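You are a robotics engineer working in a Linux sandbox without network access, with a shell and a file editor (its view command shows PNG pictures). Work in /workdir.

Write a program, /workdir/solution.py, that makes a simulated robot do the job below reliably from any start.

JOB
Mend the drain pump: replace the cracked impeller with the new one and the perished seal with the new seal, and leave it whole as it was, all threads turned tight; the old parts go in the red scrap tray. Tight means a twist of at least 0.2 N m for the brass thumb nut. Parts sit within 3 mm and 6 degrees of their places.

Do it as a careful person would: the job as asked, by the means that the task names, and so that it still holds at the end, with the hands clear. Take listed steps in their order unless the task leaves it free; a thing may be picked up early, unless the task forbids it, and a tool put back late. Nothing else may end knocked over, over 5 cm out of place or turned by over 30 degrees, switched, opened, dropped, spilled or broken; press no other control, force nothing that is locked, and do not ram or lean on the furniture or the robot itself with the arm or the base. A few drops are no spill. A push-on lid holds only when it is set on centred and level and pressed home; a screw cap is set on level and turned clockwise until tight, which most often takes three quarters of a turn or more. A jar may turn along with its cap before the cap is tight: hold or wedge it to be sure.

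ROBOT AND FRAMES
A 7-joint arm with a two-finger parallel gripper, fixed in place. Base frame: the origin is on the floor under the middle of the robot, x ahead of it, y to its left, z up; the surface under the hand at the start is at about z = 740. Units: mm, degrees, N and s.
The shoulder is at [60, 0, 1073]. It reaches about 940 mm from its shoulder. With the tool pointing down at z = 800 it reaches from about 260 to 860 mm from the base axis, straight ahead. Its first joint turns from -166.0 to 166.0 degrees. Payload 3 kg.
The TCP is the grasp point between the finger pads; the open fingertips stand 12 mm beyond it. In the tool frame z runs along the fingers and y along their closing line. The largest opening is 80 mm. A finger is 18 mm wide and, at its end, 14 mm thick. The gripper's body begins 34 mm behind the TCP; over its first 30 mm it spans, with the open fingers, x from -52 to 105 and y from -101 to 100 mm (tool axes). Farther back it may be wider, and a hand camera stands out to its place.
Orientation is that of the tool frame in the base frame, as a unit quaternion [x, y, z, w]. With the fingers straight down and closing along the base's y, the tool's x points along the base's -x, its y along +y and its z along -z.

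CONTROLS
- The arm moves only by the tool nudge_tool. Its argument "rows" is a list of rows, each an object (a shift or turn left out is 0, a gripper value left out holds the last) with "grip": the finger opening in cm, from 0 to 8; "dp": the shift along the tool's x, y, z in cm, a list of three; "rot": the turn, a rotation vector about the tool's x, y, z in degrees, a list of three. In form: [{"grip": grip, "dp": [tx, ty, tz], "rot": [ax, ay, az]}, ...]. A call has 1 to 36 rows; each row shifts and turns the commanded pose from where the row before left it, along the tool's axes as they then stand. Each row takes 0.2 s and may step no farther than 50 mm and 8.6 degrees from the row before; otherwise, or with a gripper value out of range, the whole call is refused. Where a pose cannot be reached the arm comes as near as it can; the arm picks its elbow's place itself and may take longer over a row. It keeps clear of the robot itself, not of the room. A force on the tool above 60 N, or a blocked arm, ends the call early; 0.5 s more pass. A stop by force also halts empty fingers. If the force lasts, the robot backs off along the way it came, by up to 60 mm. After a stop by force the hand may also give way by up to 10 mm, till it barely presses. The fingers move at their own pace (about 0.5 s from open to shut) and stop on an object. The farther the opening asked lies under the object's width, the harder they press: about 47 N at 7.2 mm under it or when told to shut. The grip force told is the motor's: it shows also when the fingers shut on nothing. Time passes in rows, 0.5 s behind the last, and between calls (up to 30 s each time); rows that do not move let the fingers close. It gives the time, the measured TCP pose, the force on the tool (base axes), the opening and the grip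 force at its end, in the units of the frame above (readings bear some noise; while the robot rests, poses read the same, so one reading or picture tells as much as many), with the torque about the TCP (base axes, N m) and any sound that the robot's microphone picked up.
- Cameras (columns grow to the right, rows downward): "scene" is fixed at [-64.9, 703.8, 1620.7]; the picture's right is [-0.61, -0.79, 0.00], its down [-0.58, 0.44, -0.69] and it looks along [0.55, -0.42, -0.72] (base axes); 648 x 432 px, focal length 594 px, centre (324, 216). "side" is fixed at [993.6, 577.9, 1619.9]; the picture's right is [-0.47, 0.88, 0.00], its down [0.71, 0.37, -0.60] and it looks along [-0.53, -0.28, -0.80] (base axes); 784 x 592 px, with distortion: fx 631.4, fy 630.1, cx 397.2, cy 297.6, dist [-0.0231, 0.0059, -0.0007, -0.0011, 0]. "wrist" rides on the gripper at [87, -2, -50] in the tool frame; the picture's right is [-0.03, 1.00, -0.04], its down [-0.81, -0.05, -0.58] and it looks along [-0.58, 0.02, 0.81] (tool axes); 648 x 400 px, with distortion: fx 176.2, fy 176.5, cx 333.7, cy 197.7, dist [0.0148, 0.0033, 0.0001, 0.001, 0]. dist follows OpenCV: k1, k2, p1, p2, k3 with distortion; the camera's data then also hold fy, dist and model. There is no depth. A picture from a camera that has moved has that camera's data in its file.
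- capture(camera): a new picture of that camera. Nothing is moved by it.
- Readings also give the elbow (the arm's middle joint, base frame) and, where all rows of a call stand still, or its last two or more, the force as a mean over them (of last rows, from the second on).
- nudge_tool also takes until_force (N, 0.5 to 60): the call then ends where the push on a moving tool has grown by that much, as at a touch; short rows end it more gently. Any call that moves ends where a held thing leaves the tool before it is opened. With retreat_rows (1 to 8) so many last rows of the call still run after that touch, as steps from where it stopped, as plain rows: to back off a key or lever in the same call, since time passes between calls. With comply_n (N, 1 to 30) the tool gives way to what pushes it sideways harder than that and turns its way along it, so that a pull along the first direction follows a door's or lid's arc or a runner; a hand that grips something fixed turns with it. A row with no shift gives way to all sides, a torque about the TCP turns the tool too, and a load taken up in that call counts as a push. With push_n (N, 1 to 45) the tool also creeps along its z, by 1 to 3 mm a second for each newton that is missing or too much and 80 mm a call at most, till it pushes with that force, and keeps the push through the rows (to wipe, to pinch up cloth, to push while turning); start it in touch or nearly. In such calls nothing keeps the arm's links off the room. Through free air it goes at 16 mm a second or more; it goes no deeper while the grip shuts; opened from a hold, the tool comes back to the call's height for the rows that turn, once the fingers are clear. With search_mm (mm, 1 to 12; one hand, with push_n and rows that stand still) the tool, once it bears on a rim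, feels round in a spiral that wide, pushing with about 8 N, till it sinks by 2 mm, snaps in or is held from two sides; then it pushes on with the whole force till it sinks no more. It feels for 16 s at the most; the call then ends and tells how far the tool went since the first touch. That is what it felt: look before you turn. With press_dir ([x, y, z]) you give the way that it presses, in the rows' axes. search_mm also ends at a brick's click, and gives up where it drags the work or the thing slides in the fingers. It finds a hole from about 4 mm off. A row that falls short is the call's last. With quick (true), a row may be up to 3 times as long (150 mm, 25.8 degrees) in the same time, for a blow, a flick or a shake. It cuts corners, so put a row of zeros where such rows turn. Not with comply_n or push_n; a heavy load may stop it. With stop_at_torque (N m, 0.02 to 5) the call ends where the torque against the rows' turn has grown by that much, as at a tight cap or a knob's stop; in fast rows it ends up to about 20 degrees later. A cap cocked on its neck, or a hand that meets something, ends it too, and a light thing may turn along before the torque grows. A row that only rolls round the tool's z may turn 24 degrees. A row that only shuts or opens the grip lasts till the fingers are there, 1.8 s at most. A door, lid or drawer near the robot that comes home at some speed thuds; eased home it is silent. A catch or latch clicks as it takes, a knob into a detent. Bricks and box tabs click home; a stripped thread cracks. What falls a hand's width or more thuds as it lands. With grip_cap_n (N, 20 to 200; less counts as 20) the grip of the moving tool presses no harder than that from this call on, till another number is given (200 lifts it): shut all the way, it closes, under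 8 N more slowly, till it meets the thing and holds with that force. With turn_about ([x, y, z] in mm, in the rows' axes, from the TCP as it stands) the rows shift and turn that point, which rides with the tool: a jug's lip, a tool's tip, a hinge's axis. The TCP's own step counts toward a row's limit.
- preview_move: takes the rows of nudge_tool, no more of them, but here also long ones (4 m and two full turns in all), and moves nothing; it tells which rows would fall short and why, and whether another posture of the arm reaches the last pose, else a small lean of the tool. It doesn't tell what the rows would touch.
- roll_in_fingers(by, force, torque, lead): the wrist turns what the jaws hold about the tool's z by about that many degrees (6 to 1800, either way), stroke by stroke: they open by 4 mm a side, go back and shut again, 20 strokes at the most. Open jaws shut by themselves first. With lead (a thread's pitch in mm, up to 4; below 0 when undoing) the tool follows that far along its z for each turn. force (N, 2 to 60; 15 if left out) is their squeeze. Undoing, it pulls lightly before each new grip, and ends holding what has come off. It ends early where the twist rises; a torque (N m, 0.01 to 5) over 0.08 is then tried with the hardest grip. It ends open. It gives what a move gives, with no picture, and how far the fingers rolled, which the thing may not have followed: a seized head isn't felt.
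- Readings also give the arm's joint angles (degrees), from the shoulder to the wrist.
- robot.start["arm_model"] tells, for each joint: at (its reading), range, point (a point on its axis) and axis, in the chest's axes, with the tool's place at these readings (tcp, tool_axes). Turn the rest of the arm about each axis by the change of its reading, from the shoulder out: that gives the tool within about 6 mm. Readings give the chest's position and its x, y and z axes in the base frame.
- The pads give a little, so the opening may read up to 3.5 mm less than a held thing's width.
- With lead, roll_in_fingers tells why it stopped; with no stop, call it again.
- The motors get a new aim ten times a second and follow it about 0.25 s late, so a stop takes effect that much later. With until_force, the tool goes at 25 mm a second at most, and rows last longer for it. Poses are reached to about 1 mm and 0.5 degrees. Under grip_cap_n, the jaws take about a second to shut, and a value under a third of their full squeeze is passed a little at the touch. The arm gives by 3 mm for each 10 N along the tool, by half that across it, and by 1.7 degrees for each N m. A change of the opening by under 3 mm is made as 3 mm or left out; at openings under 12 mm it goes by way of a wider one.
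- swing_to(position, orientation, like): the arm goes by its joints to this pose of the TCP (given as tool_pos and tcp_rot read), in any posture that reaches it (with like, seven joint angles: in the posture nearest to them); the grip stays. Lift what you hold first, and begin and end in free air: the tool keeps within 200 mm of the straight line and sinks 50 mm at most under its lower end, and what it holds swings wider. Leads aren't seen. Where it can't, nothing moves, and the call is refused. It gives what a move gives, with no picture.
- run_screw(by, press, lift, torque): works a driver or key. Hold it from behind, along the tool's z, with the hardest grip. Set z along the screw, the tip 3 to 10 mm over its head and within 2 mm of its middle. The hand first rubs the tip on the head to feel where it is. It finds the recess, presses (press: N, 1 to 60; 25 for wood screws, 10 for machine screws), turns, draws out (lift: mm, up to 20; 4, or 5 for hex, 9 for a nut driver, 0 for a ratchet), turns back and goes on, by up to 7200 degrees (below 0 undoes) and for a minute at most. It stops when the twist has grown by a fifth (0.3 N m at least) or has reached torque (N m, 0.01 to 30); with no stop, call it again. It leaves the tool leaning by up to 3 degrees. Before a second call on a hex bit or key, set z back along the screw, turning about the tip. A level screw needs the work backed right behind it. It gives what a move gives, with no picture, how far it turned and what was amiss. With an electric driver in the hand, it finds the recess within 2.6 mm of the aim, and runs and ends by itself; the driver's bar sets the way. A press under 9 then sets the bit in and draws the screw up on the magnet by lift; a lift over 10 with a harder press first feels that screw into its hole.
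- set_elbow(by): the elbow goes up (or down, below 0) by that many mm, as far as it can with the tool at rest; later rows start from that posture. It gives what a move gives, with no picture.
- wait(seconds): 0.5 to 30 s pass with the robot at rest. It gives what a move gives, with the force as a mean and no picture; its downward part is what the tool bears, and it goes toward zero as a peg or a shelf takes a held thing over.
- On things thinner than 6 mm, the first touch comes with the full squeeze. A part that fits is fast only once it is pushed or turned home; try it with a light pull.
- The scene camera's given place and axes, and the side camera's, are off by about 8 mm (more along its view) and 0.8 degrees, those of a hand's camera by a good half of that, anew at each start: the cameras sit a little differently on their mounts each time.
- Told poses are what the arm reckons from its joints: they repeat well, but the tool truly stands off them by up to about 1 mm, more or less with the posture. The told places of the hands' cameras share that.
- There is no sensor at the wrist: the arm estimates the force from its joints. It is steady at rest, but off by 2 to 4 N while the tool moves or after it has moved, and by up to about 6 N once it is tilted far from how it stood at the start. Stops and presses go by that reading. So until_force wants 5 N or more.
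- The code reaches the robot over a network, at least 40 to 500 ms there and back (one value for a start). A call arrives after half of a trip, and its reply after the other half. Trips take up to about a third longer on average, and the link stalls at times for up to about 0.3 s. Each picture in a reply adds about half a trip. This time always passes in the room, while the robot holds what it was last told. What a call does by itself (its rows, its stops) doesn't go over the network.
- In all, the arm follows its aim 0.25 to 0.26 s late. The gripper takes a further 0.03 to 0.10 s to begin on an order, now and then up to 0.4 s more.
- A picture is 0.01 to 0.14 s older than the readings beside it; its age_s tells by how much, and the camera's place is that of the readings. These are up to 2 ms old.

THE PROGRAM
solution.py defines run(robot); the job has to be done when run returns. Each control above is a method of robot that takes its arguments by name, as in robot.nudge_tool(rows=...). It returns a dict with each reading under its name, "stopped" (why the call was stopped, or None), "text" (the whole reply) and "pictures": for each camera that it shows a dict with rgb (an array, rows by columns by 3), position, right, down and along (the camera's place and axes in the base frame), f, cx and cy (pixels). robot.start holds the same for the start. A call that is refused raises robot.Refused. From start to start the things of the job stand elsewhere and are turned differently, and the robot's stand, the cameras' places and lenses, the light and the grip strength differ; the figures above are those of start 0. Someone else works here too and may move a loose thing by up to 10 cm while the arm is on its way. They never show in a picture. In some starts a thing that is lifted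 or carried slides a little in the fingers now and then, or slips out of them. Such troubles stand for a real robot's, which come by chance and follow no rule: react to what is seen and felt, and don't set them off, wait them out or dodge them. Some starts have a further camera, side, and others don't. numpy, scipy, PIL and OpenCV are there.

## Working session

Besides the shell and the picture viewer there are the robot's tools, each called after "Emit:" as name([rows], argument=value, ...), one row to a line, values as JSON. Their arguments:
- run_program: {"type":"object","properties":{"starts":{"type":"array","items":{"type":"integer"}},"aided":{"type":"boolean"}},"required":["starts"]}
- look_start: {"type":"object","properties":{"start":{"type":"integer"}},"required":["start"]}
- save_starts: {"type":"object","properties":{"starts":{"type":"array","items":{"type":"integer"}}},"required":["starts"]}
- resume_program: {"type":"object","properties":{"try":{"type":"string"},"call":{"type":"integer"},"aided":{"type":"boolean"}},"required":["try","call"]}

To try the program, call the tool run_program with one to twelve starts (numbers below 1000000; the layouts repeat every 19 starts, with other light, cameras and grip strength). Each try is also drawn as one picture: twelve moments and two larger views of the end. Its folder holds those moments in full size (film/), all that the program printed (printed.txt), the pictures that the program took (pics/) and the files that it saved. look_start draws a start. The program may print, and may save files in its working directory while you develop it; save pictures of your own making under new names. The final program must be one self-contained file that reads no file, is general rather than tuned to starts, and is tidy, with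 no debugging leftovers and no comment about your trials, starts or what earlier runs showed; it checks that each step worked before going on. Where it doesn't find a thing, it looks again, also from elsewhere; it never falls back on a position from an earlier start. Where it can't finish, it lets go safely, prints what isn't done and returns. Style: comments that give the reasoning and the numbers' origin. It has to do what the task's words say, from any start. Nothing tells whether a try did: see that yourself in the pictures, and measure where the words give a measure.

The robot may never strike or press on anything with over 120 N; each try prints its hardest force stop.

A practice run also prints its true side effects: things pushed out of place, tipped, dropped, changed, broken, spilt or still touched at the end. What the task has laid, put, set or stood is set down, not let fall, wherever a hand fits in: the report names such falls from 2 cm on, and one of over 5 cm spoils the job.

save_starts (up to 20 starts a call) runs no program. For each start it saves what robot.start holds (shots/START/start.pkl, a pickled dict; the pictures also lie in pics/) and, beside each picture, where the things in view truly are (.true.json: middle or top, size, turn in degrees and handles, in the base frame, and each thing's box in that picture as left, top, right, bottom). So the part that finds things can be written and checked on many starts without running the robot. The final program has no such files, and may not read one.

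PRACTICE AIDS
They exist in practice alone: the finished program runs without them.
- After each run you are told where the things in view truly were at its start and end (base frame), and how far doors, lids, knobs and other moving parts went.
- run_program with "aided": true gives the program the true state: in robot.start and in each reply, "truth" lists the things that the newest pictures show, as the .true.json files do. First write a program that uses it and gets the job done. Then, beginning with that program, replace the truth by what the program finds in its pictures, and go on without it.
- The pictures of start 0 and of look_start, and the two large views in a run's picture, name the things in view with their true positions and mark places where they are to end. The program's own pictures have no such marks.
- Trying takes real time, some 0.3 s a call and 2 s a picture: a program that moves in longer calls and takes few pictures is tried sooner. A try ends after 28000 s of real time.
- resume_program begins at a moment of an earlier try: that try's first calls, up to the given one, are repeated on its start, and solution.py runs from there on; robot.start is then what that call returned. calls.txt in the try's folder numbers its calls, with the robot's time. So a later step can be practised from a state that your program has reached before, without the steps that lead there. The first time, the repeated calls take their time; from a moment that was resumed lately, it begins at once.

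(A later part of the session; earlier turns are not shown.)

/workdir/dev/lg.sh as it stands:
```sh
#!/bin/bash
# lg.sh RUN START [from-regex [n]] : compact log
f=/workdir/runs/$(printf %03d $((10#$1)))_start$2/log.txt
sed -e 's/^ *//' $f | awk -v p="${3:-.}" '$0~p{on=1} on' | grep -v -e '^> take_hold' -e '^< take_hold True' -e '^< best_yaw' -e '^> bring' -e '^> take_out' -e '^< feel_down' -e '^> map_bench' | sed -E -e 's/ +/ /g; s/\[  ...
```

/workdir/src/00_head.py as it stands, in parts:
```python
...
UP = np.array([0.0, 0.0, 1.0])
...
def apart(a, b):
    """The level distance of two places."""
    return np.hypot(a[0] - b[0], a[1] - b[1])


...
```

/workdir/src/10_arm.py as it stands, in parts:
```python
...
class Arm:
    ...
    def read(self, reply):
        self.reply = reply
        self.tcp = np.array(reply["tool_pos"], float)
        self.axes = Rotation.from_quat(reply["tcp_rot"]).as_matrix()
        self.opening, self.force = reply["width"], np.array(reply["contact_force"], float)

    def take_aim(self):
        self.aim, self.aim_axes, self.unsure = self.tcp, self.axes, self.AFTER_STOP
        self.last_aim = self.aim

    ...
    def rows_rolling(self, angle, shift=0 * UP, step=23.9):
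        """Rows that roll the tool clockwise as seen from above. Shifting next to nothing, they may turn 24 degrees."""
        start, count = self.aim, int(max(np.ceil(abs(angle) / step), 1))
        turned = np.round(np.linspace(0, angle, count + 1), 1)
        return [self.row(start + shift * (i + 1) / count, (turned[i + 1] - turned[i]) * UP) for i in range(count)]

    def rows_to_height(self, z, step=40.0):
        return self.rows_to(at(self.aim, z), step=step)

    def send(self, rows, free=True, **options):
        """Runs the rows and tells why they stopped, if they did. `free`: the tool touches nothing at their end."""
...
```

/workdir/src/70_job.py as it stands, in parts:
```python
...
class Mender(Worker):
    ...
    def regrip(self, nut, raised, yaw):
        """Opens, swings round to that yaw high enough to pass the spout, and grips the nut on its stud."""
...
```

Emit:
run_program(starts=[47,49,50,51,52,53,54,55,56,57,58,59], aided=true)

```text
start 47: the program ran to its end; ended at 909 s after 432 calls; force stops 0; side effects: none; picture: runs/045_start47/film.png
truly, at the start (base frame, mm): drain pump middle [521.0, 394.0, 794.0], turned -45.0 degrees; new impeller middle [790.0, 236.0, 759.0], turned 144.0 degrees; new seal middle [642.0, 123.0, 759.0], turned -88.0 degrees; pump cover middle [521.0, 394.0, 843.0], turned -45.0 degrees; brass thumb nut middle [485.0, 430.0, 838.0], turned -45.0 degrees; brass thumb nut middle [558.0, 357.0, 838.0], turned -45.0 degrees; perished seal middle [521.0, 394.0, 821.0], turned -45.0 degrees; pump scrap top [559.0, 640.0, 746.0], turned -80.0 degrees; spares board middle [593.0, 121.0, 749.0], turned -88.0 degrees; black beans tin middle [762.0, 421.0, 798.0], turned -3.0 degrees
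truly, at the end (base frame, mm): drain pump middle [516.0, 392.0, 794.0], turned -42.0 degrees; new impeller middle [516.0, 392.0, 825.0], turned 137.0 degrees; new seal middle [516.0, 392.0, 821.0], turned 47.0 degrees; pump cover middle [515.0, 392.0, 843.0], turned -42.0 degrees; brass thumb nut middle [478.0, 427.0, 838.0], turned 10.0 degrees; brass thumb nut middle [555.0, 357.0, 838.0], turned 36.0 degrees; cracked impeller middle [513.0, 615.0, 763.0], turned -42.0 degrees; perished seal middle [565.0, 654.0, 750.0], turned -59.0 degrees; pump scrap top [560.0, 640.0, 746.0], turned -80.0 degrees; black beans tin middle [762.0, 421.0, 798.0], turned -3.0 degrees; red scrap tray middle [560.0, 640.0, 754.0], turned -80.0 degrees
Trying again, as the thumb nut slipped from the fingers.
Trying again, as the thumb nut wouldn't go on.
The pump is put together with its new parts.

start 49: the program ran to its end; ended at 761 s after 355 calls; force stops 0; side effects: none; picture: runs/045_start49/film.png
truly, at the start (base frame, mm): drain pump middle [369.0, 500.0, 791.0], turned -60.0 degrees; new impeller middle [457.0, 295.0, 755.0], turned 178.0 degrees; new seal middle [517.0, 149.0, 752.0], turned -96.0 degrees; pump cover middle [369.0, 500.0, 842.0], turned -60.0 degrees; brass thumb nut middle [342.0, 546.0, 837.0], turned -60.0 degrees; brass thumb nut middle [397.0, 453.0, 837.0], turned -60.0 degrees; perished seal middle [370.0, 500.0, 819.0], turned -60.0 degrees; pump scrap top [440.0, 685.0, 742.0], turned -90.0 degrees
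truly, at the end (base frame, mm): drain pump middle [369.0, 498.0, 791.0], turned -60.0 degrees; new impeller middle [369.0, 498.0, 823.0], turned -179.0 degrees; new seal middle [369.0, 498.0, 819.0], turned 30.0 degrees; pump cover middle [368.0, 499.0, 842.0], turned -59.0 degrees; brass thumb nut middle [342.0, 545.0, 837.0], turned -17.0 degrees; brass thumb nut middle [396.0, 452.0, 837.0], turned -16.0 degrees; cracked impeller middle [395.0, 667.0, 759.0], turned 114.0 degrees; perished seal middle [451.0, 693.0, 745.0], turned -91.0 degrees; pump scrap top [434.0, 686.0, 742.0], turned -91.0 degrees; red scrap tray middle [434.0, 686.0, 750.0], turned -91.0 degrees
The pump is put together with its new parts.

start 50: the program ran to its end; ended at 734 s after 373 calls; force stops 0; side effects: none; picture: runs/045_start50/film.png
truly, at the start (base frame, mm): drain pump middle [501.0, 182.0, 800.0], turned -46.0 degrees; new impeller middle [549.0, -170.0, 762.0], turned -83.0 degrees; new seal middle [552.0, -51.0, 760.0], turned -106.0 degrees; pump cover middle [501.0, 182.0, 852.0], turned -46.0 degrees; brass thumb nut middle [462.0, 222.0, 847.0], turned -46.0 degrees; brass thumb nut middle [539.0, 141.0, 847.0], turned -46.0 degrees; cracked impeller middle [501.0, 182.0, 833.0], turned -46.0 degrees; pump scrap top [513.0, 480.0, 748.0], turned -92.0 degrees; spares board middle [505.0, -37.0, 750.0], turned -106.0 degrees; rice box middle [804.0, 210.0, 839.0], turned -153.0 degrees
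truly, at the end (base frame, mm): drain pump middle [500.0, 181.0, 800.0], turned -46.0 degrees; new impeller middle [501.0, 182.0, 833.0], turned -106.0 degrees; new seal middle [501.0, 181.0, 829.0], turned 44.0 degrees; pump cover middle [500.0, 181.0, 852.0], turned -46.0 degrees; brass thumb nut middle [462.0, 222.0, 847.0], turned 147.0 degrees; brass thumb nut middle [539.0, 141.0, 847.0], turned 165.0 degrees; cracked impeller middle [464.0, 463.0, 766.0], turned -30.0 degrees; perished seal middle [525.0, 484.0, 751.0], turned 75.0 degrees; pump scrap top [514.0, 481.0, 748.0], turned -92.0 degrees; rice box middle [804.0, 210.0, 839.0], turned -153.0 degrees; red scrap tray middle [514.0, 481.0, 756.0], turned -92.0 degrees; spares board middle [505.0, -37.0, 750.0], turned -106.0 degrees
The pump is put together with its new parts.

start 51: the program ran to its end; ended at 689 s after 351 calls; force stops 0; side effects: none; picture: runs/045_start51/film.png
truly, at the start (base frame, mm): drain pump middle [514.0, 474.0, 794.0], turned -148.0 degrees; new impeller middle [588.0, 324.0, 757.0], turned -67.0 degrees; new seal middle [590.0, 104.0, 756.0], turned -99.0 degrees; pump cover middle [514.0, 474.0, 846.0], turned -148.0 degrees; brass thumb nut middle [561.0, 503.0, 840.0], turned -148.0 degrees; brass thumb nut middle [468.0, 445.0, 840.0], turned -148.0 degrees; perished seal middle [514.0, 474.0, 823.0], turned -148.0 degrees; pump scrap top [482.0, 700.0, 744.0], turned -60.0 degrees
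truly, at the end (base frame, mm): drain pump middle [514.0, 474.0, 794.0], turned -148.0 degrees; new impeller middle [514.0, 474.0, 826.0], turned -88.0 degrees; new seal middle [514.0, 474.0, 823.0], turned -57.0 degrees; pump cover middle [515.0, 475.0, 846.0], turned -148.0 degrees; brass thumb nut middle [560.0, 503.0, 840.0], turned -149.0 degrees; brass thumb nut middle [468.0, 445.0, 840.0], turned -135.0 degrees; cracked impeller middle [453.0, 660.0, 761.0], turned -146.0 degrees; perished seal middle [485.0, 717.0, 748.0], turned -62.0 degrees; pump scrap top [482.0, 701.0, 744.0], turned -60.0 degrees; peas tin middle [743.0, 591.0, 795.0], turned -133.0 degrees; red scrap tray middle [482.0, 701.0, 753.0], turned -60.0 degrees
The pump is put together with its new parts.

start 52: the program ran to its end; ended at 788 s after 360 calls; force stops 0; side effects: none; picture: runs/045_start52/film.png
truly, at the start (base frame, mm): drain pump middle [747.0, 319.0, 799.0], turned -41.0 degrees; new impeller middle [507.0, 222.0, 762.0], turned 83.0 degrees; new seal middle [667.0, 12.0, 761.0], turned -114.0 degrees; pump cover middle [747.0, 319.0, 849.0], turned -41.0 degrees; brass thumb nut middle [707.0, 354.0, 844.0], turned -41.0 degrees; brass thumb nut middle [788.0, 284.0, 844.0], turned -41.0 degrees; perished seal middle [747.0, 319.0, 826.0], turned -41.0 degrees; pump scrap top [591.0, 520.0, 750.0], turned -109.0 degrees
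truly, at the end (base frame, mm): drain pump middle [747.0, 318.0, 799.0], turned -41.0 degrees; new impeller middle [746.0, 318.0, 830.0], turned 68.0 degrees; new seal middle [747.0, 318.0, 826.0], turned 49.0 degrees; pump cover middle [746.0, 318.0, 849.0], turned -41.0 degrees; brass thumb nut middle [707.0, 353.0, 844.0], turned -20.0 degrees; brass thumb nut middle [787.0, 283.0, 844.0], turned -41.0 degrees; cracked impeller middle [536.0, 517.0, 766.0], turned -28.0 degrees; perished seal middle [605.0, 525.0, 753.0], turned 65.0 degrees; pump scrap top [591.0, 520.0, 750.0], turned -109.0 degrees; red scrap tray middle [591.0, 520.0, 758.0], turned -109.0 degrees
The pump is put together with its new parts.

start 53: the program ran to its end; ended at 708 s after 354 calls; force stops 0; side effects: none; picture: runs/045_start53/film.png
truly, at the start (base frame, mm): drain pump middle [424.0, 508.0, 801.0], turned -63.0 degrees; new impeller middle [388.0, 201.0, 769.0], turned 78.0 degrees; new seal middle [540.0, 152.0, 761.0], turned -93.0 degrees; pump cover middle [424.0, 508.0, 853.0], turned -63.0 degrees; brass thumb nut middle [399.0, 557.0, 848.0], turned -63.0 degrees; brass thumb nut middle [449.0, 458.0, 848.0], turned -63.0 degrees; perished seal middle [424.0, 508.0, 830.0], turned -63.0 degrees; pump scrap top [411.0, 714.0, 749.0], turned -85.0 degrees
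truly, at the end (base frame, mm): drain pump middle [423.0, 507.0, 801.0], turned -63.0 degrees; new impeller middle [422.0, 507.0, 834.0], turned 56.0 degrees; new seal middle [422.0, 507.0, 830.0], turned 26.0 degrees; pump cover middle [423.0, 507.0, 853.0], turned -63.0 degrees; brass thumb nut middle [398.0, 557.0, 848.0], turned 18.0 degrees; brass thumb nut middle [448.0, 457.0, 848.0], turned 12.0 degrees; cracked impeller middle [361.0, 687.0, 767.0], turned 120.0 degrees; perished seal middle [420.0, 727.0, 752.0], turned -86.0 degrees; pump scrap top [411.0, 714.0, 749.0], turned -85.0 degrees; red scrap tray middle [411.0, 714.0, 757.0], turned -85.0 degrees; rice box middle [744.0, 452.0, 840.0], turned -54.0 degrees
truly, parts that move: brown carton back bottom flap turns from 90 (shut) to 0 (open) degrees: 0 at the start, 0 to 0 on the way, 0 at the end
The pump is put together with its new parts.

start 54: the program ran to its end; ended at 763 s after 372 calls; force stops 0; side effects: none; picture: runs/045_start54/film.png
truly, at the start (base frame, mm): drain pump middle [373.0, 472.0, 788.0], turned -120.0 degrees; new impeller middle [550.0, 328.0, 752.0], turned -106.0 degrees; new seal middle [538.0, 214.0, 751.0], turned -76.0 degrees; pump cover middle [373.0, 472.0, 837.0], turned -120.0 degrees; brass thumb nut middle [399.0, 517.0, 832.0], turned -120.0 degrees; brass thumb nut middle [347.0, 427.0, 832.0], turned -120.0 degrees; perished seal middle [373.0, 472.0, 815.0], turned -120.0 degrees; pump scrap top [370.0, 709.0, 740.0], turned -89.0 degrees; black beans tin middle [592.0, 17.0, 791.0], turned -28.0 degrees; spares board middle [489.0, 202.0, 741.0], turned -76.0 degrees; spring water bottle middle [770.0, 197.0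, 883.0], turned 149.0 degrees
truly, at the end (base frame, mm): drain pump middle [373.0, 471.0, 788.0], turned -120.0 degrees; new impeller middle [372.0, 471.0, 819.0], turned -128.0 degrees; new seal middle [373.0, 472.0, 815.0], turned -30.0 degrees; pump cover middle [374.0, 472.0, 837.0], turned -120.0 degrees; brass thumb nut middle [398.0, 516.0, 832.0], turned -157.0 degrees; brass thumb nut middle [347.0, 426.0, 832.0], turned -161.0 degrees; cracked impeller middle [329.0, 689.0, 757.0], turned -118.0 degrees; perished seal middle [383.0, 719.0, 743.0], turned -90.0 degrees; pump scrap top [370.0, 709.0, 740.0], turned -89.0 degrees; red scrap tray middle [370.0, 709.0, 749.0], turned -89.0 degrees
truly, parts that move: brown carton front bottom flap turns from 90 (shut) to 0 (open) degrees: 0 at the start, 0 to 0 on the way, 0 at the end
The pump is put together with its new parts.

start 55: the program ran to its end; ended at 718 s after 362 calls; force stops 0; side effects: none; picture: runs/045_start55/film.png
truly, at the start (base frame, mm): drain pump middle [628.0, 293.0, 795.0], turned -73.0 degrees; new impeller middle [693.0, 121.0, 758.0], turned -154.0 degrees; new seal middle [639.0, -56.0, 756.0], turned -99.0 degrees; pump cover middle [628.0, 293.0, 846.0], turned -73.0 degrees; brass thumb nut middle [612.0, 345.0, 841.0], turned -73.0 degrees; brass thumb nut middle [645.0, 242.0, 841.0], turned -73.0 degrees; perished seal middle [628.0, 293.0, 823.0], turned -73.0 degrees; pump scrap top [642.0, 509.0, 745.0], turned -83.0 degrees; peas tin middle [422.0, 112.0, 796.0], turned -4.0 degrees; red scrap tray middle [642.0, 509.0, 753.0], turned -83.0 degrees
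truly, at the end (base frame, mm): drain pump middle [628.0, 293.0, 795.0], turned -72.0 degrees; new impeller middle [629.0, 293.0, 827.0], turned -132.0 degrees; new seal middle [628.0, 293.0, 823.0], turned 17.0 degrees; pump cover middle [629.0, 293.0, 846.0], turned -72.0 degrees; brass thumb nut middle [612.0, 344.0, 841.0], turned -92.0 degrees; brass thumb nut middle [644.0, 241.0, 841.0], turned -85.0 degrees; cracked impeller middle [592.0, 486.0, 762.0], turned -68.0 degrees; perished seal middle [654.0, 518.0, 748.0], turned -84.0 degrees; pump scrap top [642.0, 509.0, 745.0], turned -83.0 degrees; red scrap tray middle [642.0, 509.0, 753.0], turned -83.0 degrees; peas tin middle [422.0, 112.0, 796.0], turned -4.0 degrees
The pump is put together with its new parts.

start 56: the program ran to its end; ended at 778 s after 383 calls; force stops 0; side effects: none; picture: runs/045_start56/film.png
truly, at the start (base frame, mm): drain pump middle [747.0, 218.0, 789.0], turned -133.0 degrees; new impeller middle [788.0, 32.0, 755.0], turned 19.0 degrees; new seal middle [649.0, -13.0, 753.0], turned -101.0 degrees; pump cover middle [747.0, 218.0, 838.0], turned -133.0 degrees; brass thumb nut middle [782.0, 255.0, 833.0], turned -133.0 degrees; brass thumb nut middle [712.0, 181.0, 833.0], turned -133.0 degrees; perished seal middle [747.0, 218.0, 816.0], turned -133.0 degrees; pump scrap top [635.0, 553.0, 743.0], turned -114.0 degrees; spares board middle [597.0, -3.0, 744.0], turned -101.0 degrees; lubricant can middle [507.0, 360.0, 833.0], turned 83.0 degrees
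truly, at the end (base frame, mm): drain pump middle [747.0, 217.0, 789.0], turned -133.0 degrees; new impeller middle [747.0, 217.0, 820.0], turned 50.0 degrees; new seal middle [747.0, 218.0, 816.0], turned -43.0 degrees; pump cover middle [748.0, 217.0, 838.0], turned -133.0 degrees; brass thumb nut middle [781.0, 255.0, 833.0], turned 68.0 degrees; brass thumb nut middle [712.0, 180.0, 833.0], turned 108.0 degrees; cracked impeller middle [586.0, 547.0, 759.0], turned -115.0 degrees; perished seal middle [646.0, 555.0, 746.0], turned -138.0 degrees; pump scrap top [635.0, 553.0, 743.0], turned -114.0 degrees; pickles jar middle [946.0, 84.0, 801.0], turned 163.0 degrees; lubricant can middle [507.0, 360.0, 833.0], turned 83.0 degrees
The pump is put together with its new parts.

start 57: the program ran to its end; ended at 736 s after 356 calls; force stops 0; side effects: none; picture: runs/045_start57/film.png
truly, at the start (base frame, mm): drain pump middle [443.0, 399.0, 794.0], turned -72.0 degrees; new impeller middle [480.0, 152.0, 757.0], turned -1.0 degrees; new seal middle [544.0, 36.0, 756.0], turned -79.0 degrees; pump cover middle [443.0, 399.0, 845.0], turned -72.0 degrees; brass thumb nut middle [426.0, 450.0, 840.0], turned -72.0 degrees; brass thumb nut middle [461.0, 348.0, 840.0], turned -72.0 degrees; cracked impeller middle [443.0, 399.0, 826.0], turned -72.0 degrees; pump scrap top [548.0, 588.0, 744.0], turned -133.0 degrees; peaches jar middle [336.0, 182.0, 803.0], turned 137.0 degrees; spares board middle [497.0, 27.0, 746.0], turned -79.0 degrees
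truly, at the end (base frame, mm): drain pump middle [444.0, 398.0, 794.0], turned -71.0 degrees; new impeller middle [444.0, 399.0, 826.0], turned -8.0 degrees; new seal middle [444.0, 398.0, 822.0], turned 16.0 degrees; pump cover middle [444.0, 399.0, 845.0], turned -71.0 degrees; brass thumb nut middle [426.0, 449.0, 840.0], turned 65.0 degrees; brass thumb nut middle [461.0, 347.0, 840.0], turned 62.0 degrees; cracked impeller middle [574.0, 539.0, 761.0], turned 99.0 degrees; perished seal middle [544.0, 601.0, 747.0], turned -134.0 degrees; pump scrap top [548.0, 588.0, 744.0], turned -133.0 degrees; red scrap tray middle [548.0, 588.0, 752.0], turned -133.0 degrees; peaches jar middle [336.0, 182.0, 803.0], turned 137.0 degrees
truly, parts that move: brown carton back bottom flap turns from 90 (shut) to 0 (open) degrees: 0 at the start, 0 to 0 on the way, 0 at the end; brown carton back wall turns from 90 (shut) to 0 (open) degrees: 178 at the start, 178 to 178 on the way, 178 at the end
The pump is put together with its new parts.

start 58: the program ran to its end; ended at 805 s after 410 calls; force stops 0; side effects: none; picture: runs/045_start58/film.png
truly, at the start (base frame, mm): drain pump middle [485.0, 474.0, 785.0], turned -49.0 degrees; new impeller middle [644.0, 141.0, 750.0], turned 175.0 degrees; new seal middle [543.0, 123.0, 749.0], turned -75.0 degrees; pump cover middle [485.0, 474.0, 833.0], turned -49.0 degrees; brass thumb nut middle [452.0, 512.0, 828.0], turned -49.0 degrees; brass thumb nut middle [519.0, 435.0, 828.0], turned -49.0 degrees; cracked impeller middle [485.0, 474.0, 815.0], turned -49.0 degrees; perished seal middle [485.0, 474.0, 811.0], turned -49.0 degrees; pump scrap top [352.0, 612.0, 738.0], turned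 -66.0 degrees; rice box middle [381.0, 292.0, 829.0], turned 67.0 degrees
truly, at the end (base frame, mm): drain pump middle [485.0, 474.0, 785.0], turned -48.0 degrees; new impeller middle [485.0, 474.0, 815.0], turned -65.0 degrees; new seal middle [485.0, 474.0, 811.0], turned 41.0 degrees; pump cover middle [485.0, 475.0, 833.0], turned -48.0 degrees; brass thumb nut middle [451.0, 512.0, 828.0], turned 3.0 degrees; brass thumb nut middle [519.0, 436.0, 828.0], turned -35.0 degrees; cracked impeller middle [316.0, 572.0, 754.0], turned 30.0 degrees; perished seal middle [359.0, 631.0, 741.0], turned -67.0 degrees; pump scrap top [352.0, 613.0, 738.0], turned -66.0 degrees; rice box middle [381.0, 292.0, 829.0], turned 67.0 degrees; red scrap tray middle [352.0, 613.0, 747.0], turned -66.0 degrees
The pump is put together with its new parts.

start 59: the program ran to its end; ended at 387 s after 142 calls; force stops 0; side effects: none; picture: runs/045_start59/film.png
truly, at the start (base frame, mm): drain pump middle [467.0, 391.0, 788.0], turned -142.0 degrees; new impeller middle [524.0, 240.0, 751.0], turned 33.0 degrees; new seal middle [668.0, 121.0, 748.0], turned -68.0 degrees; pump cover middle [467.0, 391.0, 840.0], turned -142.0 degrees; brass thumb nut middle [510.0, 424.0, 834.0], turned -142.0 degrees; brass thumb nut middle [424.0, 357.0, 834.0], turned -142.0 degrees; perished seal middle [467.0, 391.0, 816.0], turned -142.0 degrees; pump scrap top [332.0, 613.0, 737.0], turned -89.0 degrees; spares board middle [619.0, 101.0, 739.0], turned -68.0 degrees
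truly, at the end (base frame, mm): drain pump middle [466.0, 390.0, 788.0], turned -141.0 degrees; new impeller middle [524.0, 240.0, 751.0], turned 33.0 degrees; new seal middle [668.0, 121.0, 748.0], turned -68.0 degrees; pump cover middle [465.0, 390.0, 840.0], turned -139.0 degrees; brass thumb nut middle [508.0, 424.0, 834.0], turned 158.0 degrees; brass thumb nut middle [662.0, 296.0, 742.0], turned -93.0 degrees; cracked impeller middle [466.0, 390.0, 820.0], turned -141.0 degrees; perished seal middle [466.0, 389.0, 816.0], turned -139.0 degrees; pump scrap top [332.0, 613.0, 737.0], turned -89.0 degrees; red scrap tray middle [332.0, 613.0, 746.0], turned -89.0 degrees
Stopped, as a thumb nut won't come off. Not done: taking off the nuts and the cover; scrapping the old impeller and seal; fitting the new impeller; fitting the new seal; refitting the cover and tightening the nuts.
```

```bash
cd /workdir; python3 dev/sm.py 45 | cut -c1-300; dev/lg.sh 45 59 '^> set_down' 70 | grep -v -e in_hand | tail -50
```

```text
47: p0.7 |U r9 p-0.1 |U r9 left<thud> !thumb nut slipped from the fi L0.07 L0.07 L0.08 L0.06 L0.06 L0.06 L0.05 L0.04 L0.04 L0.05 L0.12 L0.20 L0.07 L0.07 L0.07 f p0.6 |off-c p0.3 |off-c w9 |scrap p0.3 |off-p |scrap |fit_im w5 p-0.1 |fit_se L0.20 p0.0 |fit_co |D r9 T r1 T p-0.1 |D S SLID thumb-n[-1,,0
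49: p0.9 |U r9 p0.8 |U r9 p0.7 |off-c p0.1 |off-c w10 |scrap p0.5 |off-p |scrap |fit_im w4 p0.2 |fit_se p0.0 |fit_co L0.23 L0.21 L0.20 L0.20 L0.18 L0.23 L0.21 L0.23 |D r9 T r1 T p-0.1 |D r9 T r1 T p-0.3
50: p0.8 |U r9 p0.9 |U r9 p0.8 |off-c p0.5 |off-c w18 |scrap p0.7 |off-p |scrap |fit_im S w6 p-0.1 |fit_se L0.18 p0.1 |fit_co |D r9 T r1 T p0.0 |D r9 T r1 T p0.1
51: p1.0 |U r8 p1.0 |U r8 p0.7 |off-c p0.3 |off-c w10 |scrap p0.5 |off-p |scrap |fit_im w4 p-0.1 |fit_se L0.19 p0.3 |fit_co |D r8 T r1 T p0.2 |D r8 T r1 T p0.1
52: p0.5 |U r9 p0.7 |U r9 p0.4 |off-c p0.1 |off-c w9 |scrap p0.4 |off-p |scrap |fit_im w5 p-0.1 |fit_se L0.18 p-0.4 |fit_co |D r9 T r1 T p-0.3 |D r9 T r1 T p-0.6
53: p0.6 |U r8 p0.3 |U r8 p0.6 |off-c p-0.4 |off-c w11 |scrap p0.5 |off-p |scrap |fit_im w3 p0.5 |fit_se p0.1 |fit_co |D r8 T r1 T p0.1 |D r8 T r1 T p0.0
54: p0.7 |U r8 p0.6 |U r8 p0.7 |off-c p0.1 |off-c w16 |scrap p0.2 |off-p |scrap |fit_im S w9 p0.2 L0.23 L0.23 |fit_se L0.15 L0.19 p0.0 |fit_co |D r9 T r1 T p-0.3 |D r9 T r1 T p-0.2
55: p0.8 |U r8 p1.0 |U r8 p0.7 |off-c p0.1 |off-c w15 |scrap p0.9 |off-p |scrap |fit_im S w5 p0.2 |fit_se L0.20 p-0.1 |fit_co |D S r8 T r1 T p0.0 |D r8 T r1 T p-0.2
56: p0.5 |U r9 p0.7 |U r9 p0.9 |off-c p0.3 |off-c w15 |scrap p0.6 |off-p |scrap L0.22 L0.22 |fit_im S w8 p0.1 |fit_se L0.16 L0.21 p0.1 |fit_co |D r9 T r1 T p0.2 |D S r9 T r1 T p0.3
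57: p1.0 |U r9 p0.7 |U r9 p0.6 |off-c p0.4 |off-c w11 |scrap p0.6 |off-p |scrap |fit_im w4 p-0.1 L0.23 L0.23 |fit_se SLID new-sea[-1,,0,,3]t0 SLID new-sea[-1,,0,,3]t0 L0.20 L0.22 p0.1 |fit_co |D r9 T r1 T p-0.2 |D r9 T r1 T p0.3
58: p0.8 |U r14 p0.8 |U r8 p0.9 |off-c p0.3 |off-c w12 |scrap p0.5 |off-p |scrap |fit_im L0.21 S w2 p2.4 w3 p0.1 L0.23 L0.23 |fit_se L0.19 p-0.1 |fit_co |D r14 T r1 T p0.1 |D r8 T r1 T p-0.1
59: p0.7 |U r9 p0.8 |U r18 !umb nut won't come off") left !thumb nut slipped from the fi
#68 t176.3 n0 {'by': 300} [660.5,296.4,790.8] [0. 0. -143.6] F [-2.2,-1.2,-1.1] Tz 0.02 w 41.6 g 0.1 
#69 t181.6 n22 [509.7,423.3,884.0] [0.2 -0.3 -51.8] F [0.4,2.7,0.6] Tz 0.09 w 41.6 g 0.0 
#70 v013
L 1v [465.97 389.99 733.37 38.29] 0.40
> proud thumb nut
#71 t183.6 n2 [508.9,424.4,866.0] [-0. 0.4 -51.7] F [-1.2,1.1,2.5] Tz 0.1 w 41.6 g 0.0 
#72 t185.1 n2 [508.8,424.4,866.1] [-0. 0.4 -51.7] F [-1.3,1.1,2.5] Tz 0.1 w 10.6 g 0.2 
> feel_down 848.36
#73 t187.7 n8 u6 [508.7,424.5,855.2] [-0. 0.4 -51.7] F [-0.4,1.2,1.1] Tz 0.1 w 10.6 g 0.3 STOP in row 8: touch
#74 t188.8 n1 [508.9,424.4,860.5] [-0.3 0. -51.7] F [-1.1,1.4,0.1] Tz 0.09 w 10.6 g 0.0 
< proud 0.84
> undo_nut thumb nut 0.00
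< stroke (-51.64,236.36)
> regrip thumb nut 0.00 -51.64
#75 t191.1 n6 [508.4,423.4,845.1] [-0.3 0. -51.8] F [0.1,0.2,0.8] Tz 0.21 w 34.6 g 0.0 
#76 t192.6 n2 [508.6,423.7,845.3] [-0.2 0.1 -51.7] F [-0.6,1.0,1.9] Tz 0.2 w 28.2 g 38.9 
#77 t196.3 n14 [508.2,424.3,846.2] [-0. -0.3 -123.8] F [-3.1,2.4,-0.4] Tz -0.21 w 27.8 g 38.2 
> regrip thumb nut 0.80 -51.64
#78 t201.0 n18 [508.0,424.3,845.9] [-0.2 0.2 -51.6] F [0.2,0.8,0.9] Tz 0.08 w 34.9 g 0.0 
#79 t202.4 n2 [508.2,424.3,845.9] [-0. 0.1 -51.4] F [1.1,1.6,0.9] Tz 0.16 w 27.8 g 39.0 
#80 t206.1 n14 [507.8,424.4,847.1] [0. -0.2 -124.1] F [-1.6,1.3,0.7] Tz -0.22 w 27.8 g 38.8 
> regrip thumb nut 1.60 -51.64
#81 t210.8 n18 [508.2,424.4,846.6] [-0.1 0.1 -51.8] F [0.2,-0.5,2.2] Tz 0.1 w 34.9 g 0.0 
#82 t212.3 n2 [508.1,424.6,846.7] [-0. 0.1 -51.6] F [0.7,-0.1,2.3] Tz 0.18 w 27.8 g 39.0 
#83 t216.0 n14 [507.6,424.3,847.8] [0. 0. -123.9] F [-1.1,2.6,0.9] Tz -0.11 w 27.8 g 39.3 
> regrip thumb nut 2.40 -51.64
#84 t220.7 n18 [508.0,423.9,847.3] [-0.1 0.2 -51.6] F [-1.4,0.7,1.0] Tz 0.21 w 34.9 g 0.0 
#85 t222.2 n2 [508.1,424.2,847.6] [-0.1 0.2 -51.4] F [0.9,2.7,1.2] Tz 0.16 w 27.8 g 39.1 
#86 t225.9 n14 [507.6,424.5,848.7] [0.1 0.1 -123.9] F [-1.4,1.8,0.7] Tz -0.17 w 27.8 g 38.9 
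> regrip thumb nut 3.20 -51.64
#87 t230.6 n18 [507.4,424.8,848.1] [0.1 0. -51.6] F [-0.8,0.5,1.1] Tz 0.12 w 34.9 g 0.1 
#88 t232.1 n2 [507.7,424.9,848.4] [0.1 0. -51.4] F [-1.9,0.2,3.0] Tz 0.21 w 27.8 g 39.6 
#89 t235.8 n14 [507.4,424.6,849.6] [0.1 -0.2 -124.2] F [-0.4,2.5,0.6] Tz -0.17 w 27.5 g 39.1 
> regrip thumb nut 4.00 -51.64
#90 t240.5 n18 [507.1,425.1,848.8] [-0.2 0.3 -51.8] F [-0.3,-0.1,0.4] Tz 0.15 w 34.6 g 0.1 
#91 t242.0 n2 [507.2,425.2,849.1] [-0.1 0.3 -51.7] F [1.2,1.6,0.5] Tz 0.16 w 27.5 g 38.8 
#92 t245.7 n14 [507.6,425.0,850.1] [-0.2 -0.3 -124.1] F [-0.8,-0.7,1.1] Tz -0.05 w 27.5 g 39.2 
> regrip thumb nut 4.80 -51.64
#93 t250.4 n18 [507.6,424.8,850.0] [-0.2 0.2 -51.6] F [-0.3,0.8,1.6] Tz 0.17 w 34.6 g 0.1 
#94 t251.9 n2 [507.6,424.8,850.2] [-0.1 0.2 -51.4] F [0.7,1.1,1.7] Tz 0.19 w 27.5 g 38.7 
#95 t255.5 n14 [507.7,424.9,851.0] [-0.1 -0.2 -124.3] F [-2.9,0.6,-0.6] Tz -0.26 w 27.5 g 38.4 
> regrip thumb nut 5.60 -51.64
#96 t260.2 n17 [507.8,424.5,850.9] [0.2 -0.3 -52. ] F [-1.6,-0.6,1.6] Tz 0.12 w 34.6 g 0.1 
#97 t261.7 n2 [507.9,424.8,851.1] [0.1 -0.5 -51.7] F [-0.3,-1.0,2.1] Tz 0.19 w 27.5 g 39.0 
#98 t265.4 n14 [507.8,424.9,851.9] [-0.1 -0.1 -124.1] F [-1.3,-1.2,2.4] Tz -0.25 w 27.5 g 39.0 
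#99 t266.7 n2 [507.8,424.9,851.9] [-0.1 -0.1 -124.1] F [-0.2,0.6,-5.6] Tz -0.14 w 27.5 g 38.6 
> regrip thumb nut 6.40 -51.64
#100 t272.2 n18 [507.8,424.8,851.4] [0.1 -0.2 -51.4] F [-1.5,0.6,0.6] Tz 0.01 w 34.6 g 0.0 
#101 t273.8 n2 [507.6,425.0,851.4] [-0.1 -0.2 -51.4] F [-1.4,0.2,2.0] Tz 0.12 w 27.5 g 38.8 
#102 t277.5 n14 [507.8,424.6,852.7] [0.1 -0.1 -123.9] F [-2.6,-2.7,1.5] Tz 0.06 w 27.2 g 38.7 
```

```bash
cd /workdir && dev/lg.sh 45 59 '^#102 ' 90 | grep -v -e in_hand -e '^> regrip' -e ' n1[78] ' | cut -c1-130 | head -40; echo; dev/lg.sh 45 59 '^> undo_nut' 45 | grep -e ' n14 ' | cut -c1-130
```

```text
#102 t277.5 n14 [507.8,424.6,852.7] [0.1 -0.1 -123.9] F [-2.6,-2.7,1.5] Tz 0.06 w 27.2 g 38.7 
#103 t278.7 n2 [507.8,424.6,852.7] [0.1 -0.1 -123.9] F [-1.7,-0.1,-7.5] Tz 0.06 w 27.2 g 38.6 
#105 t285.6 n2 [507.8,424.8,851.8] [0.2 0.1 -51.6] F [1.6,3.4,0.7] Tz 0.2 w 27.5 g 39.3 
#106 t289.2 n14 [508.0,425.1,853.1] [0.1 0.2 -124.1] F [1.3,2.9,2.0] Tz -0.3 w 27.2 g 38.9 
#107 t290.5 n2 [508.0,425.1,853.1] [0.1 0.1 -123.9] F [3.0,4.6,-5.8] Tz -0.18 w 27.2 g 38.8 
#109 t296.9 n2 [507.4,425.0,851.5] [0. -0.1 -51.6] F [1.0,1.5,1.5] Tz 0.11 w 27.5 g 39.3 
#110 t300.6 n14 [507.8,425.0,853.2] [0. 0. -124.3] F [0.0,1.1,2.2] Tz -0.23 w 27.2 g 38.3 
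#111 t301.9 n2 [507.7,425.1,853.2] [0. 0. -124.1] F [1.2,2.9,-6.0] Tz -0.15 w 27.2 g 39.0 
#113 t308.3 n2 [507.6,424.7,852.1] [-0. 0.1 -51.5] F [1.2,0.2,1.6] Tz 0.14 w 27.5 g 39.4 
#114 t312.0 n14 [507.8,425.2,853.4] [-0.1 -0.2 -124.1] F [-3.0,2.4,3.9] Tz -0.06 w 27.2 g 39.0 
#115 t313.3 n2 [507.8,425.2,853.4] [-0. -0.3 -124.2] F [-0.9,4.9,-6.7] Tz -0.07 w 27.2 g 39.1 
#117 t319.7 n2 [507.6,425.0,852.1] [-0.1 0.2 -51.7] F [0.2,2.2,0.5] Tz 0.12 w 27.5 g 38.9 
#118 t323.4 n14 [507.7,424.6,853.3] [0.1 -0.1 -123.9] F [-0.8,1.7,4.2] Tz -0.09 w 27.2 g 38.7 
#119 t324.7 n2 [507.7,424.6,853.3] [0. -0.2 -123.9] F [1.5,4.3,-5.0] Tz -0.03 w 27.2 g 39.1 
#121 t331.3 n2 [507.7,424.6,852.1] [-0.2 0.2 -51.7] F [-0.6,2.9,1.1] Tz 0.23 w 27.5 g 39.1 
#122 t335.0 n14 [507.6,424.8,853.0] [-0.2 -0.1 -124.5] F [0.5,2.1,0.2] Tz -0.39 w 27.2 g 38.6 
#123 t336.3 n2 [507.6,424.8,853.0] [-0.2 -0.1 -124.3] F [1.8,3.0,-7.2] Tz -0.27 w 27.2 g 39.3 
#125 t342.7 n2 [507.4,424.9,851.9] [-0.1 0.2 -51.4] F [-1.5,-0.6,0.4] Tz 0.16 w 27.5 g 39.4 
#126 t346.4 n14 [507.6,424.7,853.2] [0.1 -0.2 -124.3] F [-0.8,1.6,-0.1] Tz -0.37 w 27.2 g 38.9 
#127 t347.7 n2 [507.6,424.7,853.2] [0.1 -0.3 -124.1] F [0.2,3.0,-7.0] Tz -0.28 w 27.2 g 38.9 
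#129 t353.9 n2 [507.3,425.2,851.6] [0. -0.4 -51.6] F [0.8,1.0,0.2] Tz 0.19 w 27.5 g 39.1 
#130 t357.6 n14 [507.6,424.9,853.0] [0.2 -0.1 -124.2] F [-0.9,2.4,1.5] Tz -0.26 w 27.2 g 38.1 
#131 t358.9 n2 [507.6,424.9,853.1] [0.1 -0.2 -123.9] F [-0.2,3.3,-6.4] Tz -0.1 w 27.2 g 39.4 
#133 t365.3 n2 [507.7,424.8,851.7] [-0. 0.1 -51.7] F [2.0,2.3,0.2] Tz 0.13 w 27.5 g 38.6 
#134 t369.0 n14 [507.5,424.4,853.1] [0.1 -0.1 -124.2] F [-1.4,0.1,1.3] Tz -0.36 w 27.2 g 38.9 
#135 t370.3 n2 [507.5,424.4,853.1] [0.1 -0.2 -124.1] F [0.4,2.5,-8.3] Tz -0.23 w 27.2 g 39.1 
#137 t376.5 n2 [507.6,424.6,851.9] [-0.2 0.2 -51.7] F [0.6,0.1,2.0] Tz 0.12 w 27.5 g 39.1 
#138 t380.2 n14 [507.7,424.7,852.9] [-0.3 -0.1 -124.2] F [-1.6,1.5,0.1] Tz -0.32 w 27.2 g 38.5 
#139 t381.5 n2 [507.8,424.7,852.9] [-0.3 -0.1 -124.1] F [0.3,2.5,-7.7] Tz -0.1 w 27.2 g 38.9 
! undo_nut Failed("a thumb nut won't come off")
! take_off Failed("a thumb nut won't come off")
! fetch Failed("a thumb nut won't come off")
! bring Failed("a thumb nut won't come off")
! open_pump Failed("a thumb nut won't come off")
> stand_clear
> park
> free_place thumb nut
< free_place [685.9 411.37 733.37]
> set_down [685.9 411.37 733.37] 223.31
#140 t383.0 n12 [507.8,424.5,910.6] [0.2 0.1 -123.5] F [0.5,1.6,0.8] Tz 0.14 w 0.0 g 29.5 STOP in row 3: LEFT

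#35 t80.7 n14 [423.8,356.9,846.3] [0.1 -0.1 -122.6] F [-1.0,0.6,5.1] Tz 0.06 w 28.2 g 39.1 
#38 t90.2 n14 [423.4,356.4,846.9] [0.1 -0.1 -122.6] F [-3.7,1.2,3.7] Tz 0.13 w 27.2 g 39.3 
#41 t100.3 n14 [423.3,356.9,847.2] [0.2 0.1 -122.4] F [-1.4,0.3,-0.4] Tz 0.12 w 27.8 g 38.7 
#44 t110.1 n14 [423.4,356.9,848.4] [0.1 -0.2 -122.6] F [-0.6,1.1,4.4] Tz 0.0 w 27.5 g 38.8 
#47 t119.8 n14 [423.2,356.6,849.2] [0.2 0.1 -122.4] F [-1.9,0.4,4.1] Tz 0.04 w 27.5 g 38.9 
#50 t129.6 n14 [422.8,356.2,849.6] [0.1 -0.1 -122.2] F [-3.2,1.4,-0.2] Tz 0.15 w 28.2 g 39.1 
#53 t139.5 n14 [423.0,356.6,850.8] [0.1 -0.1 -122.5] F [-1.3,1.2,-0.3] Tz 0.08 w 27.5 g 39.0 
#56 t149.1 n14 [423.0,356.4,851.7] [0.1 0.1 -122.5] F [-1.7,1.3,2.2] Tz 0.04 w 27.8 g 38.9 
```

```bash
cd /workdir && cat > dev/x2.py <<'E'
def nutsay(w,tag):
    r=w.arm.reply; T=w.robot.capture(camera='wrist').get('truth')
    print(tag,r['tool_pos'],round(w.arm.yaw),'F',r['contact_force'],'Tz',r['torque'][2],'w',r['width'],'g',r['gripper_force'],(r['stopped'] or '')[17:50],*[f"{t['name'][-5:]}{t['centre']}y{t['yaw']}t{t.get('tilt')}".replace(' ','') for t in T if ('nut' in t['name'] or 'cover' in t['name']) and apart(t['centre'],r['tool_pos'])<70])
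def exp(w,robot):
    arm=w.arm; nut=w.nuts[1]; w.pump[:4]=[465.97,389.99,733.37,38.29]
    first,last=-51.64,236.36
    for k in range(3):
        w.regrip(nut,0.8*k,first); nutsay(w,'grip')
        if k<2:
            arm.send(arm.rows_rolling(first - last, (last - first) / 360 * UP) + [{}], free=False); nutsay(w,'turned')
        else:
            for j in range(6):
                arm.send(arm.rows_rolling(-12, step=4) + [{}], free=False); nutsay(w,'slow')
E
python3 dev/mkres.py runs/045_start59 take_stock dev/x2.py
```

```text
(no output)
```

Emit:
resume_program(try="045_start59", call=74, aided=true)

```text
start 59: the program ran to its end; ended at 229 s after 25 calls; force stops 0; side effects: pump nut0 is still touched; pump nut0 was turned back after it was tightened; picture: runs/046_start59/film.png
truly, at the start (base frame, mm): drain pump middle [467.0, 391.0, 788.0], turned -142.0 degrees; new impeller middle [524.0, 240.0, 751.0], turned 33.0 degrees; new seal middle [668.0, 121.0, 748.0], turned -68.0 degrees; pump cover middle [467.0, 391.0, 840.0], turned -142.0 degrees; brass thumb nut middle [510.0, 424.0, 834.0], turned -142.0 degrees; brass thumb nut middle [424.0, 357.0, 834.0], turned -142.0 degrees; perished seal middle [467.0, 391.0, 816.0], turned -142.0 degrees; pump scrap top [332.0, 613.0, 737.0], turned -89.0 degrees; spares board middle [619.0, 101.0, 739.0], turned -68.0 degrees
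truly, at the end (base frame, mm): drain pump middle [466.0, 390.0, 788.0], turned -142.0 degrees; new impeller middle [524.0, 240.0, 751.0], turned 33.0 degrees; new seal middle [668.0, 121.0, 748.0], turned -68.0 degrees; pump cover middle [466.0, 390.0, 840.0], turned -142.0 degrees; brass thumb nut middle [509.0, 424.0, 836.0], turned 145.0 degrees; brass thumb nut middle [662.0, 296.0, 742.0], turned -93.0 degrees; perished seal middle [466.0, 390.0, 816.0], turned -142.0 degrees; pump scrap top [332.0, 613.0, 737.0], turned -89.0 degrees; red scrap tray middle [332.0, 613.0, 746.0], turned -89.0 degrees; spares board middle [619.0, 101.0, 739.0], turned -68.0 degrees; lubricant can middle [115.0, 529.0, 828.0], turned 19.0 degrees
grip [508.8, 423.6, 845.3] -52 F [-0.2, 0.5, 1.9] Tz 0.14 w 28.2 g 38.5  cover[466.0,390.0,840.0]y-142.0t0 bnut[509.0,424.0,834.0]y-142.0t0
turned [507.9, 423.8, 846.2] 236 F [-2.5, 1.0, 1.4] Tz 0.06 w 28.2 g 39.2  cover[466.0,390.0,840.0]y-142.0t0 bnut[509.0,424.0,835.0]y147.0t0
grip [508.2, 424.5, 845.7] -52 F [-2.6, -0.1, -0.7] Tz 0.16 w 27.5 g 39.3  cover[466.0,390.0,840.0]y-142.0t0 bnut[509.0,424.0,835.0]y147.0t0
turned [508.6, 424.6, 846.6] 236 F [0.4, 0.5, 0.7] Tz 0.06 w 27.5 g 39.1  cover[466.0,390.0,840.0]y-142.0t0 bnut[509.0,424.0,836.0]y73.0t0
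grip [508.4, 424.3, 846.2] -52 F [-1.3, 0.6, 1.3] Tz 0.21 w 27.8 g 38.9  cover[466.0,390.0,840.0]y-142.0t0 bnut[509.0,424.0,836.0]y73.0t0
slow [508.4, 424.3, 846.2] -40 F [-0.7, 0.4, 1.3] Tz 0.28 w 27.8 g 38.7  cover[466.0,390.0,840.0]y-142.0t0 bnut[509.0,424.0,836.0]y85.0t0
slow [508.4, 424.3, 846.2] -28 F [-0.9, 1.6, 0.8] Tz 0.15 w 27.8 g 39.3  cover[466.0,390.0,840.0]y-142.0t0 bnut[509.0,424.0,836.0]y97.0t0
slow [508.4, 424.3, 846.3] -16 F [-0.7, 0.9, 0.5] Tz 0.14 w 27.8 g 39.0  cover[466.0,390.0,840.0]y-142.0t0 bnut[509.0,424.0,836.0]y109.0t0
slow [508.4, 424.3, 846.3] -4 F [-1.2, 2.2, 1.7] Tz 0.12 w 27.8 g 39.0  cover[466.0,390.0,840.0]y-142.0t0 bnut[509.0,424.0,836.0]y121.0t0
slow [508.4, 424.3, 846.4] 8 F [0.2, 0.9, 2.0] Tz 0.14 w 27.8 g 38.5  cover[466.0,390.0,840.0]y-142.0t0 bnut[509.0,424.0,836.0]y133.0t0
slow [508.4, 424.3, 846.4] 20 F [0.1, 4.4, 1.8] Tz 0.13 w 27.8 g 39.4  cover[466.0,390.0,840.0]y-142.0t0 bnut[509.0,424.0,836.0]y145.0t0
```

```bash
cd /workdir && python3 - <<'E'
s=open('dev/x2.py').read()
s=s[:s.index('def exp')]+'''def exp(w,robot):
    arm=w.arm; nut=w.nuts[1]; w.pump[:4]=[465.6,389.99,733.37,38.29]
    first,last=-51.64,236.36
    nutsay(w,'start')
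    w.regrip(nut,2.4,first); nutsay(w,'grip')
    for j in range(8):
        arm.send(arm.rows_rolling(-8, step=4) + [{}], free=False); nutsay(w,'slow')
'''
open('dev/x2.py','w').write(s)
E
python3 dev/mkres.py runs/045_start59 take_stock dev/x2.py
```

```text
(no output)
```

Emit:
resume_program(try="045_start59", call=83, aided=true)

```text
start 59: the program ran to its end; ended at 240 s after 20 calls; force stops 0; side effects: pump nut0 is still touched; picture: runs/047_start59/film.png
truly, at the start (base frame, mm): drain pump middle [467.0, 391.0, 788.0], turned -142.0 degrees; new impeller middle [524.0, 240.0, 751.0], turned 33.0 degrees; new seal middle [668.0, 121.0, 748.0], turned -68.0 degrees; pump cover middle [467.0, 391.0, 840.0], turned -142.0 degrees; brass thumb nut middle [510.0, 424.0, 834.0], turned -142.0 degrees; brass thumb nut middle [424.0, 357.0, 834.0], turned -142.0 degrees; perished seal middle [467.0, 391.0, 816.0], turned -142.0 degrees; pump scrap top [332.0, 613.0, 737.0], turned -89.0 degrees; spares board middle [619.0, 101.0, 739.0], turned -68.0 degrees
truly, at the end (base frame, mm): drain pump middle [466.0, 390.0, 788.0], turned -141.0 degrees; new impeller middle [524.0, 240.0, 751.0], turned 33.0 degrees; new seal middle [668.0, 121.0, 748.0], turned -68.0 degrees; pump cover middle [465.0, 390.0, 840.0], turned -140.0 degrees; brass thumb nut middle [508.0, 424.0, 834.0], turned 152.0 degrees; brass thumb nut middle [662.0, 296.0, 742.0], turned -93.0 degrees; perished seal middle [466.0, 389.0, 816.0], turned -140.0 degrees; pump scrap top [332.0, 613.0, 737.0], turned -89.0 degrees; red scrap tray middle [332.0, 613.0, 746.0], turned -89.0 degrees; spares board middle [619.0, 101.0, 739.0], turned -68.0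 degrees; lubricant can middle [115.0, 529.0, 828.0], turned 19.0 degrees
start [507.7, 424.3, 847.9] 236 F [-1.1, 2.6, 0.9] Tz -0.11 w 27.8 g 38.8  cover[465.0,390.0,840.0]y-140.0t0 bnut[508.0,424.0,834.0]y151.0t0
grip [508.5, 423.8, 847.1] -51 F [-0.3, 1.1, 1.3] Tz 0.24 w 27.8 g 38.7  cover[465.0,390.0,840.0]y-140.0t0 bnut[508.0,424.0,834.0]y151.0t0
slow [508.4, 424.1, 847.1] -43 F [-0.5, 2.5, 1.0] Tz -0.07 w 27.2 g 39.4  cover[465.0,390.0,840.0]y-140.0t0 bnut[508.0,424.0,834.0]y151.0t0
slow [509.3, 423.7, 847.2] -35 F [1.5, 0.6, 0.4] Tz -0.25 w 27.8 g 39.1  cover[465.0,390.0,840.0]y-140.0t0 bnut[508.0,424.0,834.0]y151.0t0
slow [509.0, 424.1, 847.2] -27 F [2.3, 1.5, 2.2] Tz -0.13 w 28.2 g 38.8  cover[465.0,390.0,840.0]y-140.0t0 bnut[508.0,424.0,834.0]y151.0t0
slow [508.7, 424.2, 847.2] -19 F [2.0, 4.1, 0.4] Tz 0.09 w 27.5 g 38.9  cover[465.0,390.0,840.0]y-140.0t0 bnut[508.0,424.0,834.0]y151.0t0
slow [508.3, 424.3, 847.2] -11 F [-0.2, 2.1, 0.7] Tz -0.11 w 27.5 g 39.0  cover[465.0,390.0,840.0]y-140.0t0 bnut[508.0,424.0,834.0]y151.0t0
slow [508.5, 424.4, 847.2] -3 F [-0.2, 4.2, 1.4] Tz -0.21 w 27.8 g 38.4  cover[465.0,390.0,840.0]y-140.0t0 bnut[508.0,424.0,834.0]y152.0t0
slow [508.2, 424.7, 847.2] 5 F [-0.4, 3.2, 1.5] Tz -0.07 w 27.8 g 38.7  cover[465.0,390.0,840.0]y-140.0t0 bnut[508.0,424.0,834.0]y152.0t0
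slow [508.3, 424.8, 847.2] 13 F [-0.3, 4.9, 0.8] Tz 0.14 w 27.5 g 38.4  cover[465.0,390.0,840.0]y-140.0t0 bnut[508.0,424.0,834.0]y152.0t0
```

```bash
cd /workdir && python3 - <<'E'
s=open('dev/x2.py').read()
s=s[:s.index('def exp')].replace("('nut' in t['name'] or 'cover' in t['name'])","'nut' in t['name']")+'''def exp(w,robot):
    arm=w.arm; nut=w.nuts[1]; w.pump[:4]=[465.6,389.99,733.37,38.29]
    first,last=-51.64,236.36
    w.regrip(nut,-1,100); nutsay(w,'grip')
    for j in range(2):
        arm.send(arm.rows_rolling(12, step=4) + [{}], free=False); nutsay(w,'cw')
    for j in range(2):
        arm.send(arm.rows_rolling(-24, step=4) + [{}], free=False); nutsay(w,'ccw')
    w.regrip(nut,-1,first)
    arm.send(arm.rows_to_height(arm.aim[2]+5)+arm.rows_rolling(-48, step=8) + [{}], free=False); nutsay(w,'pull')
    arm.send(arm.rows_to_height(arm.aim[2]-13)+arm.rows_rolling(-48, step=8) + [{}], free=False); nutsay(w,'push')
    arm.send(arm.rows_to_height(arm.aim[2]+8)+[{}],free=False)
    arm.send(arm.rows_rolling(-72)+[{}],free=False,quick=True); nutsay(w,'quick')
    arm.read(robot.roll_in_fingers(by=-200,force=60,torque=2,lead=-1)); arm.take_aim(); print(arm.reply['text'][-500:]); nutsay(w,'roll')
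'''
open('dev/x2.py','w').write(s)
E
python3 dev/mkres.py runs/045_start59 take_stock dev/x2.py
```

```text
(no output)
```

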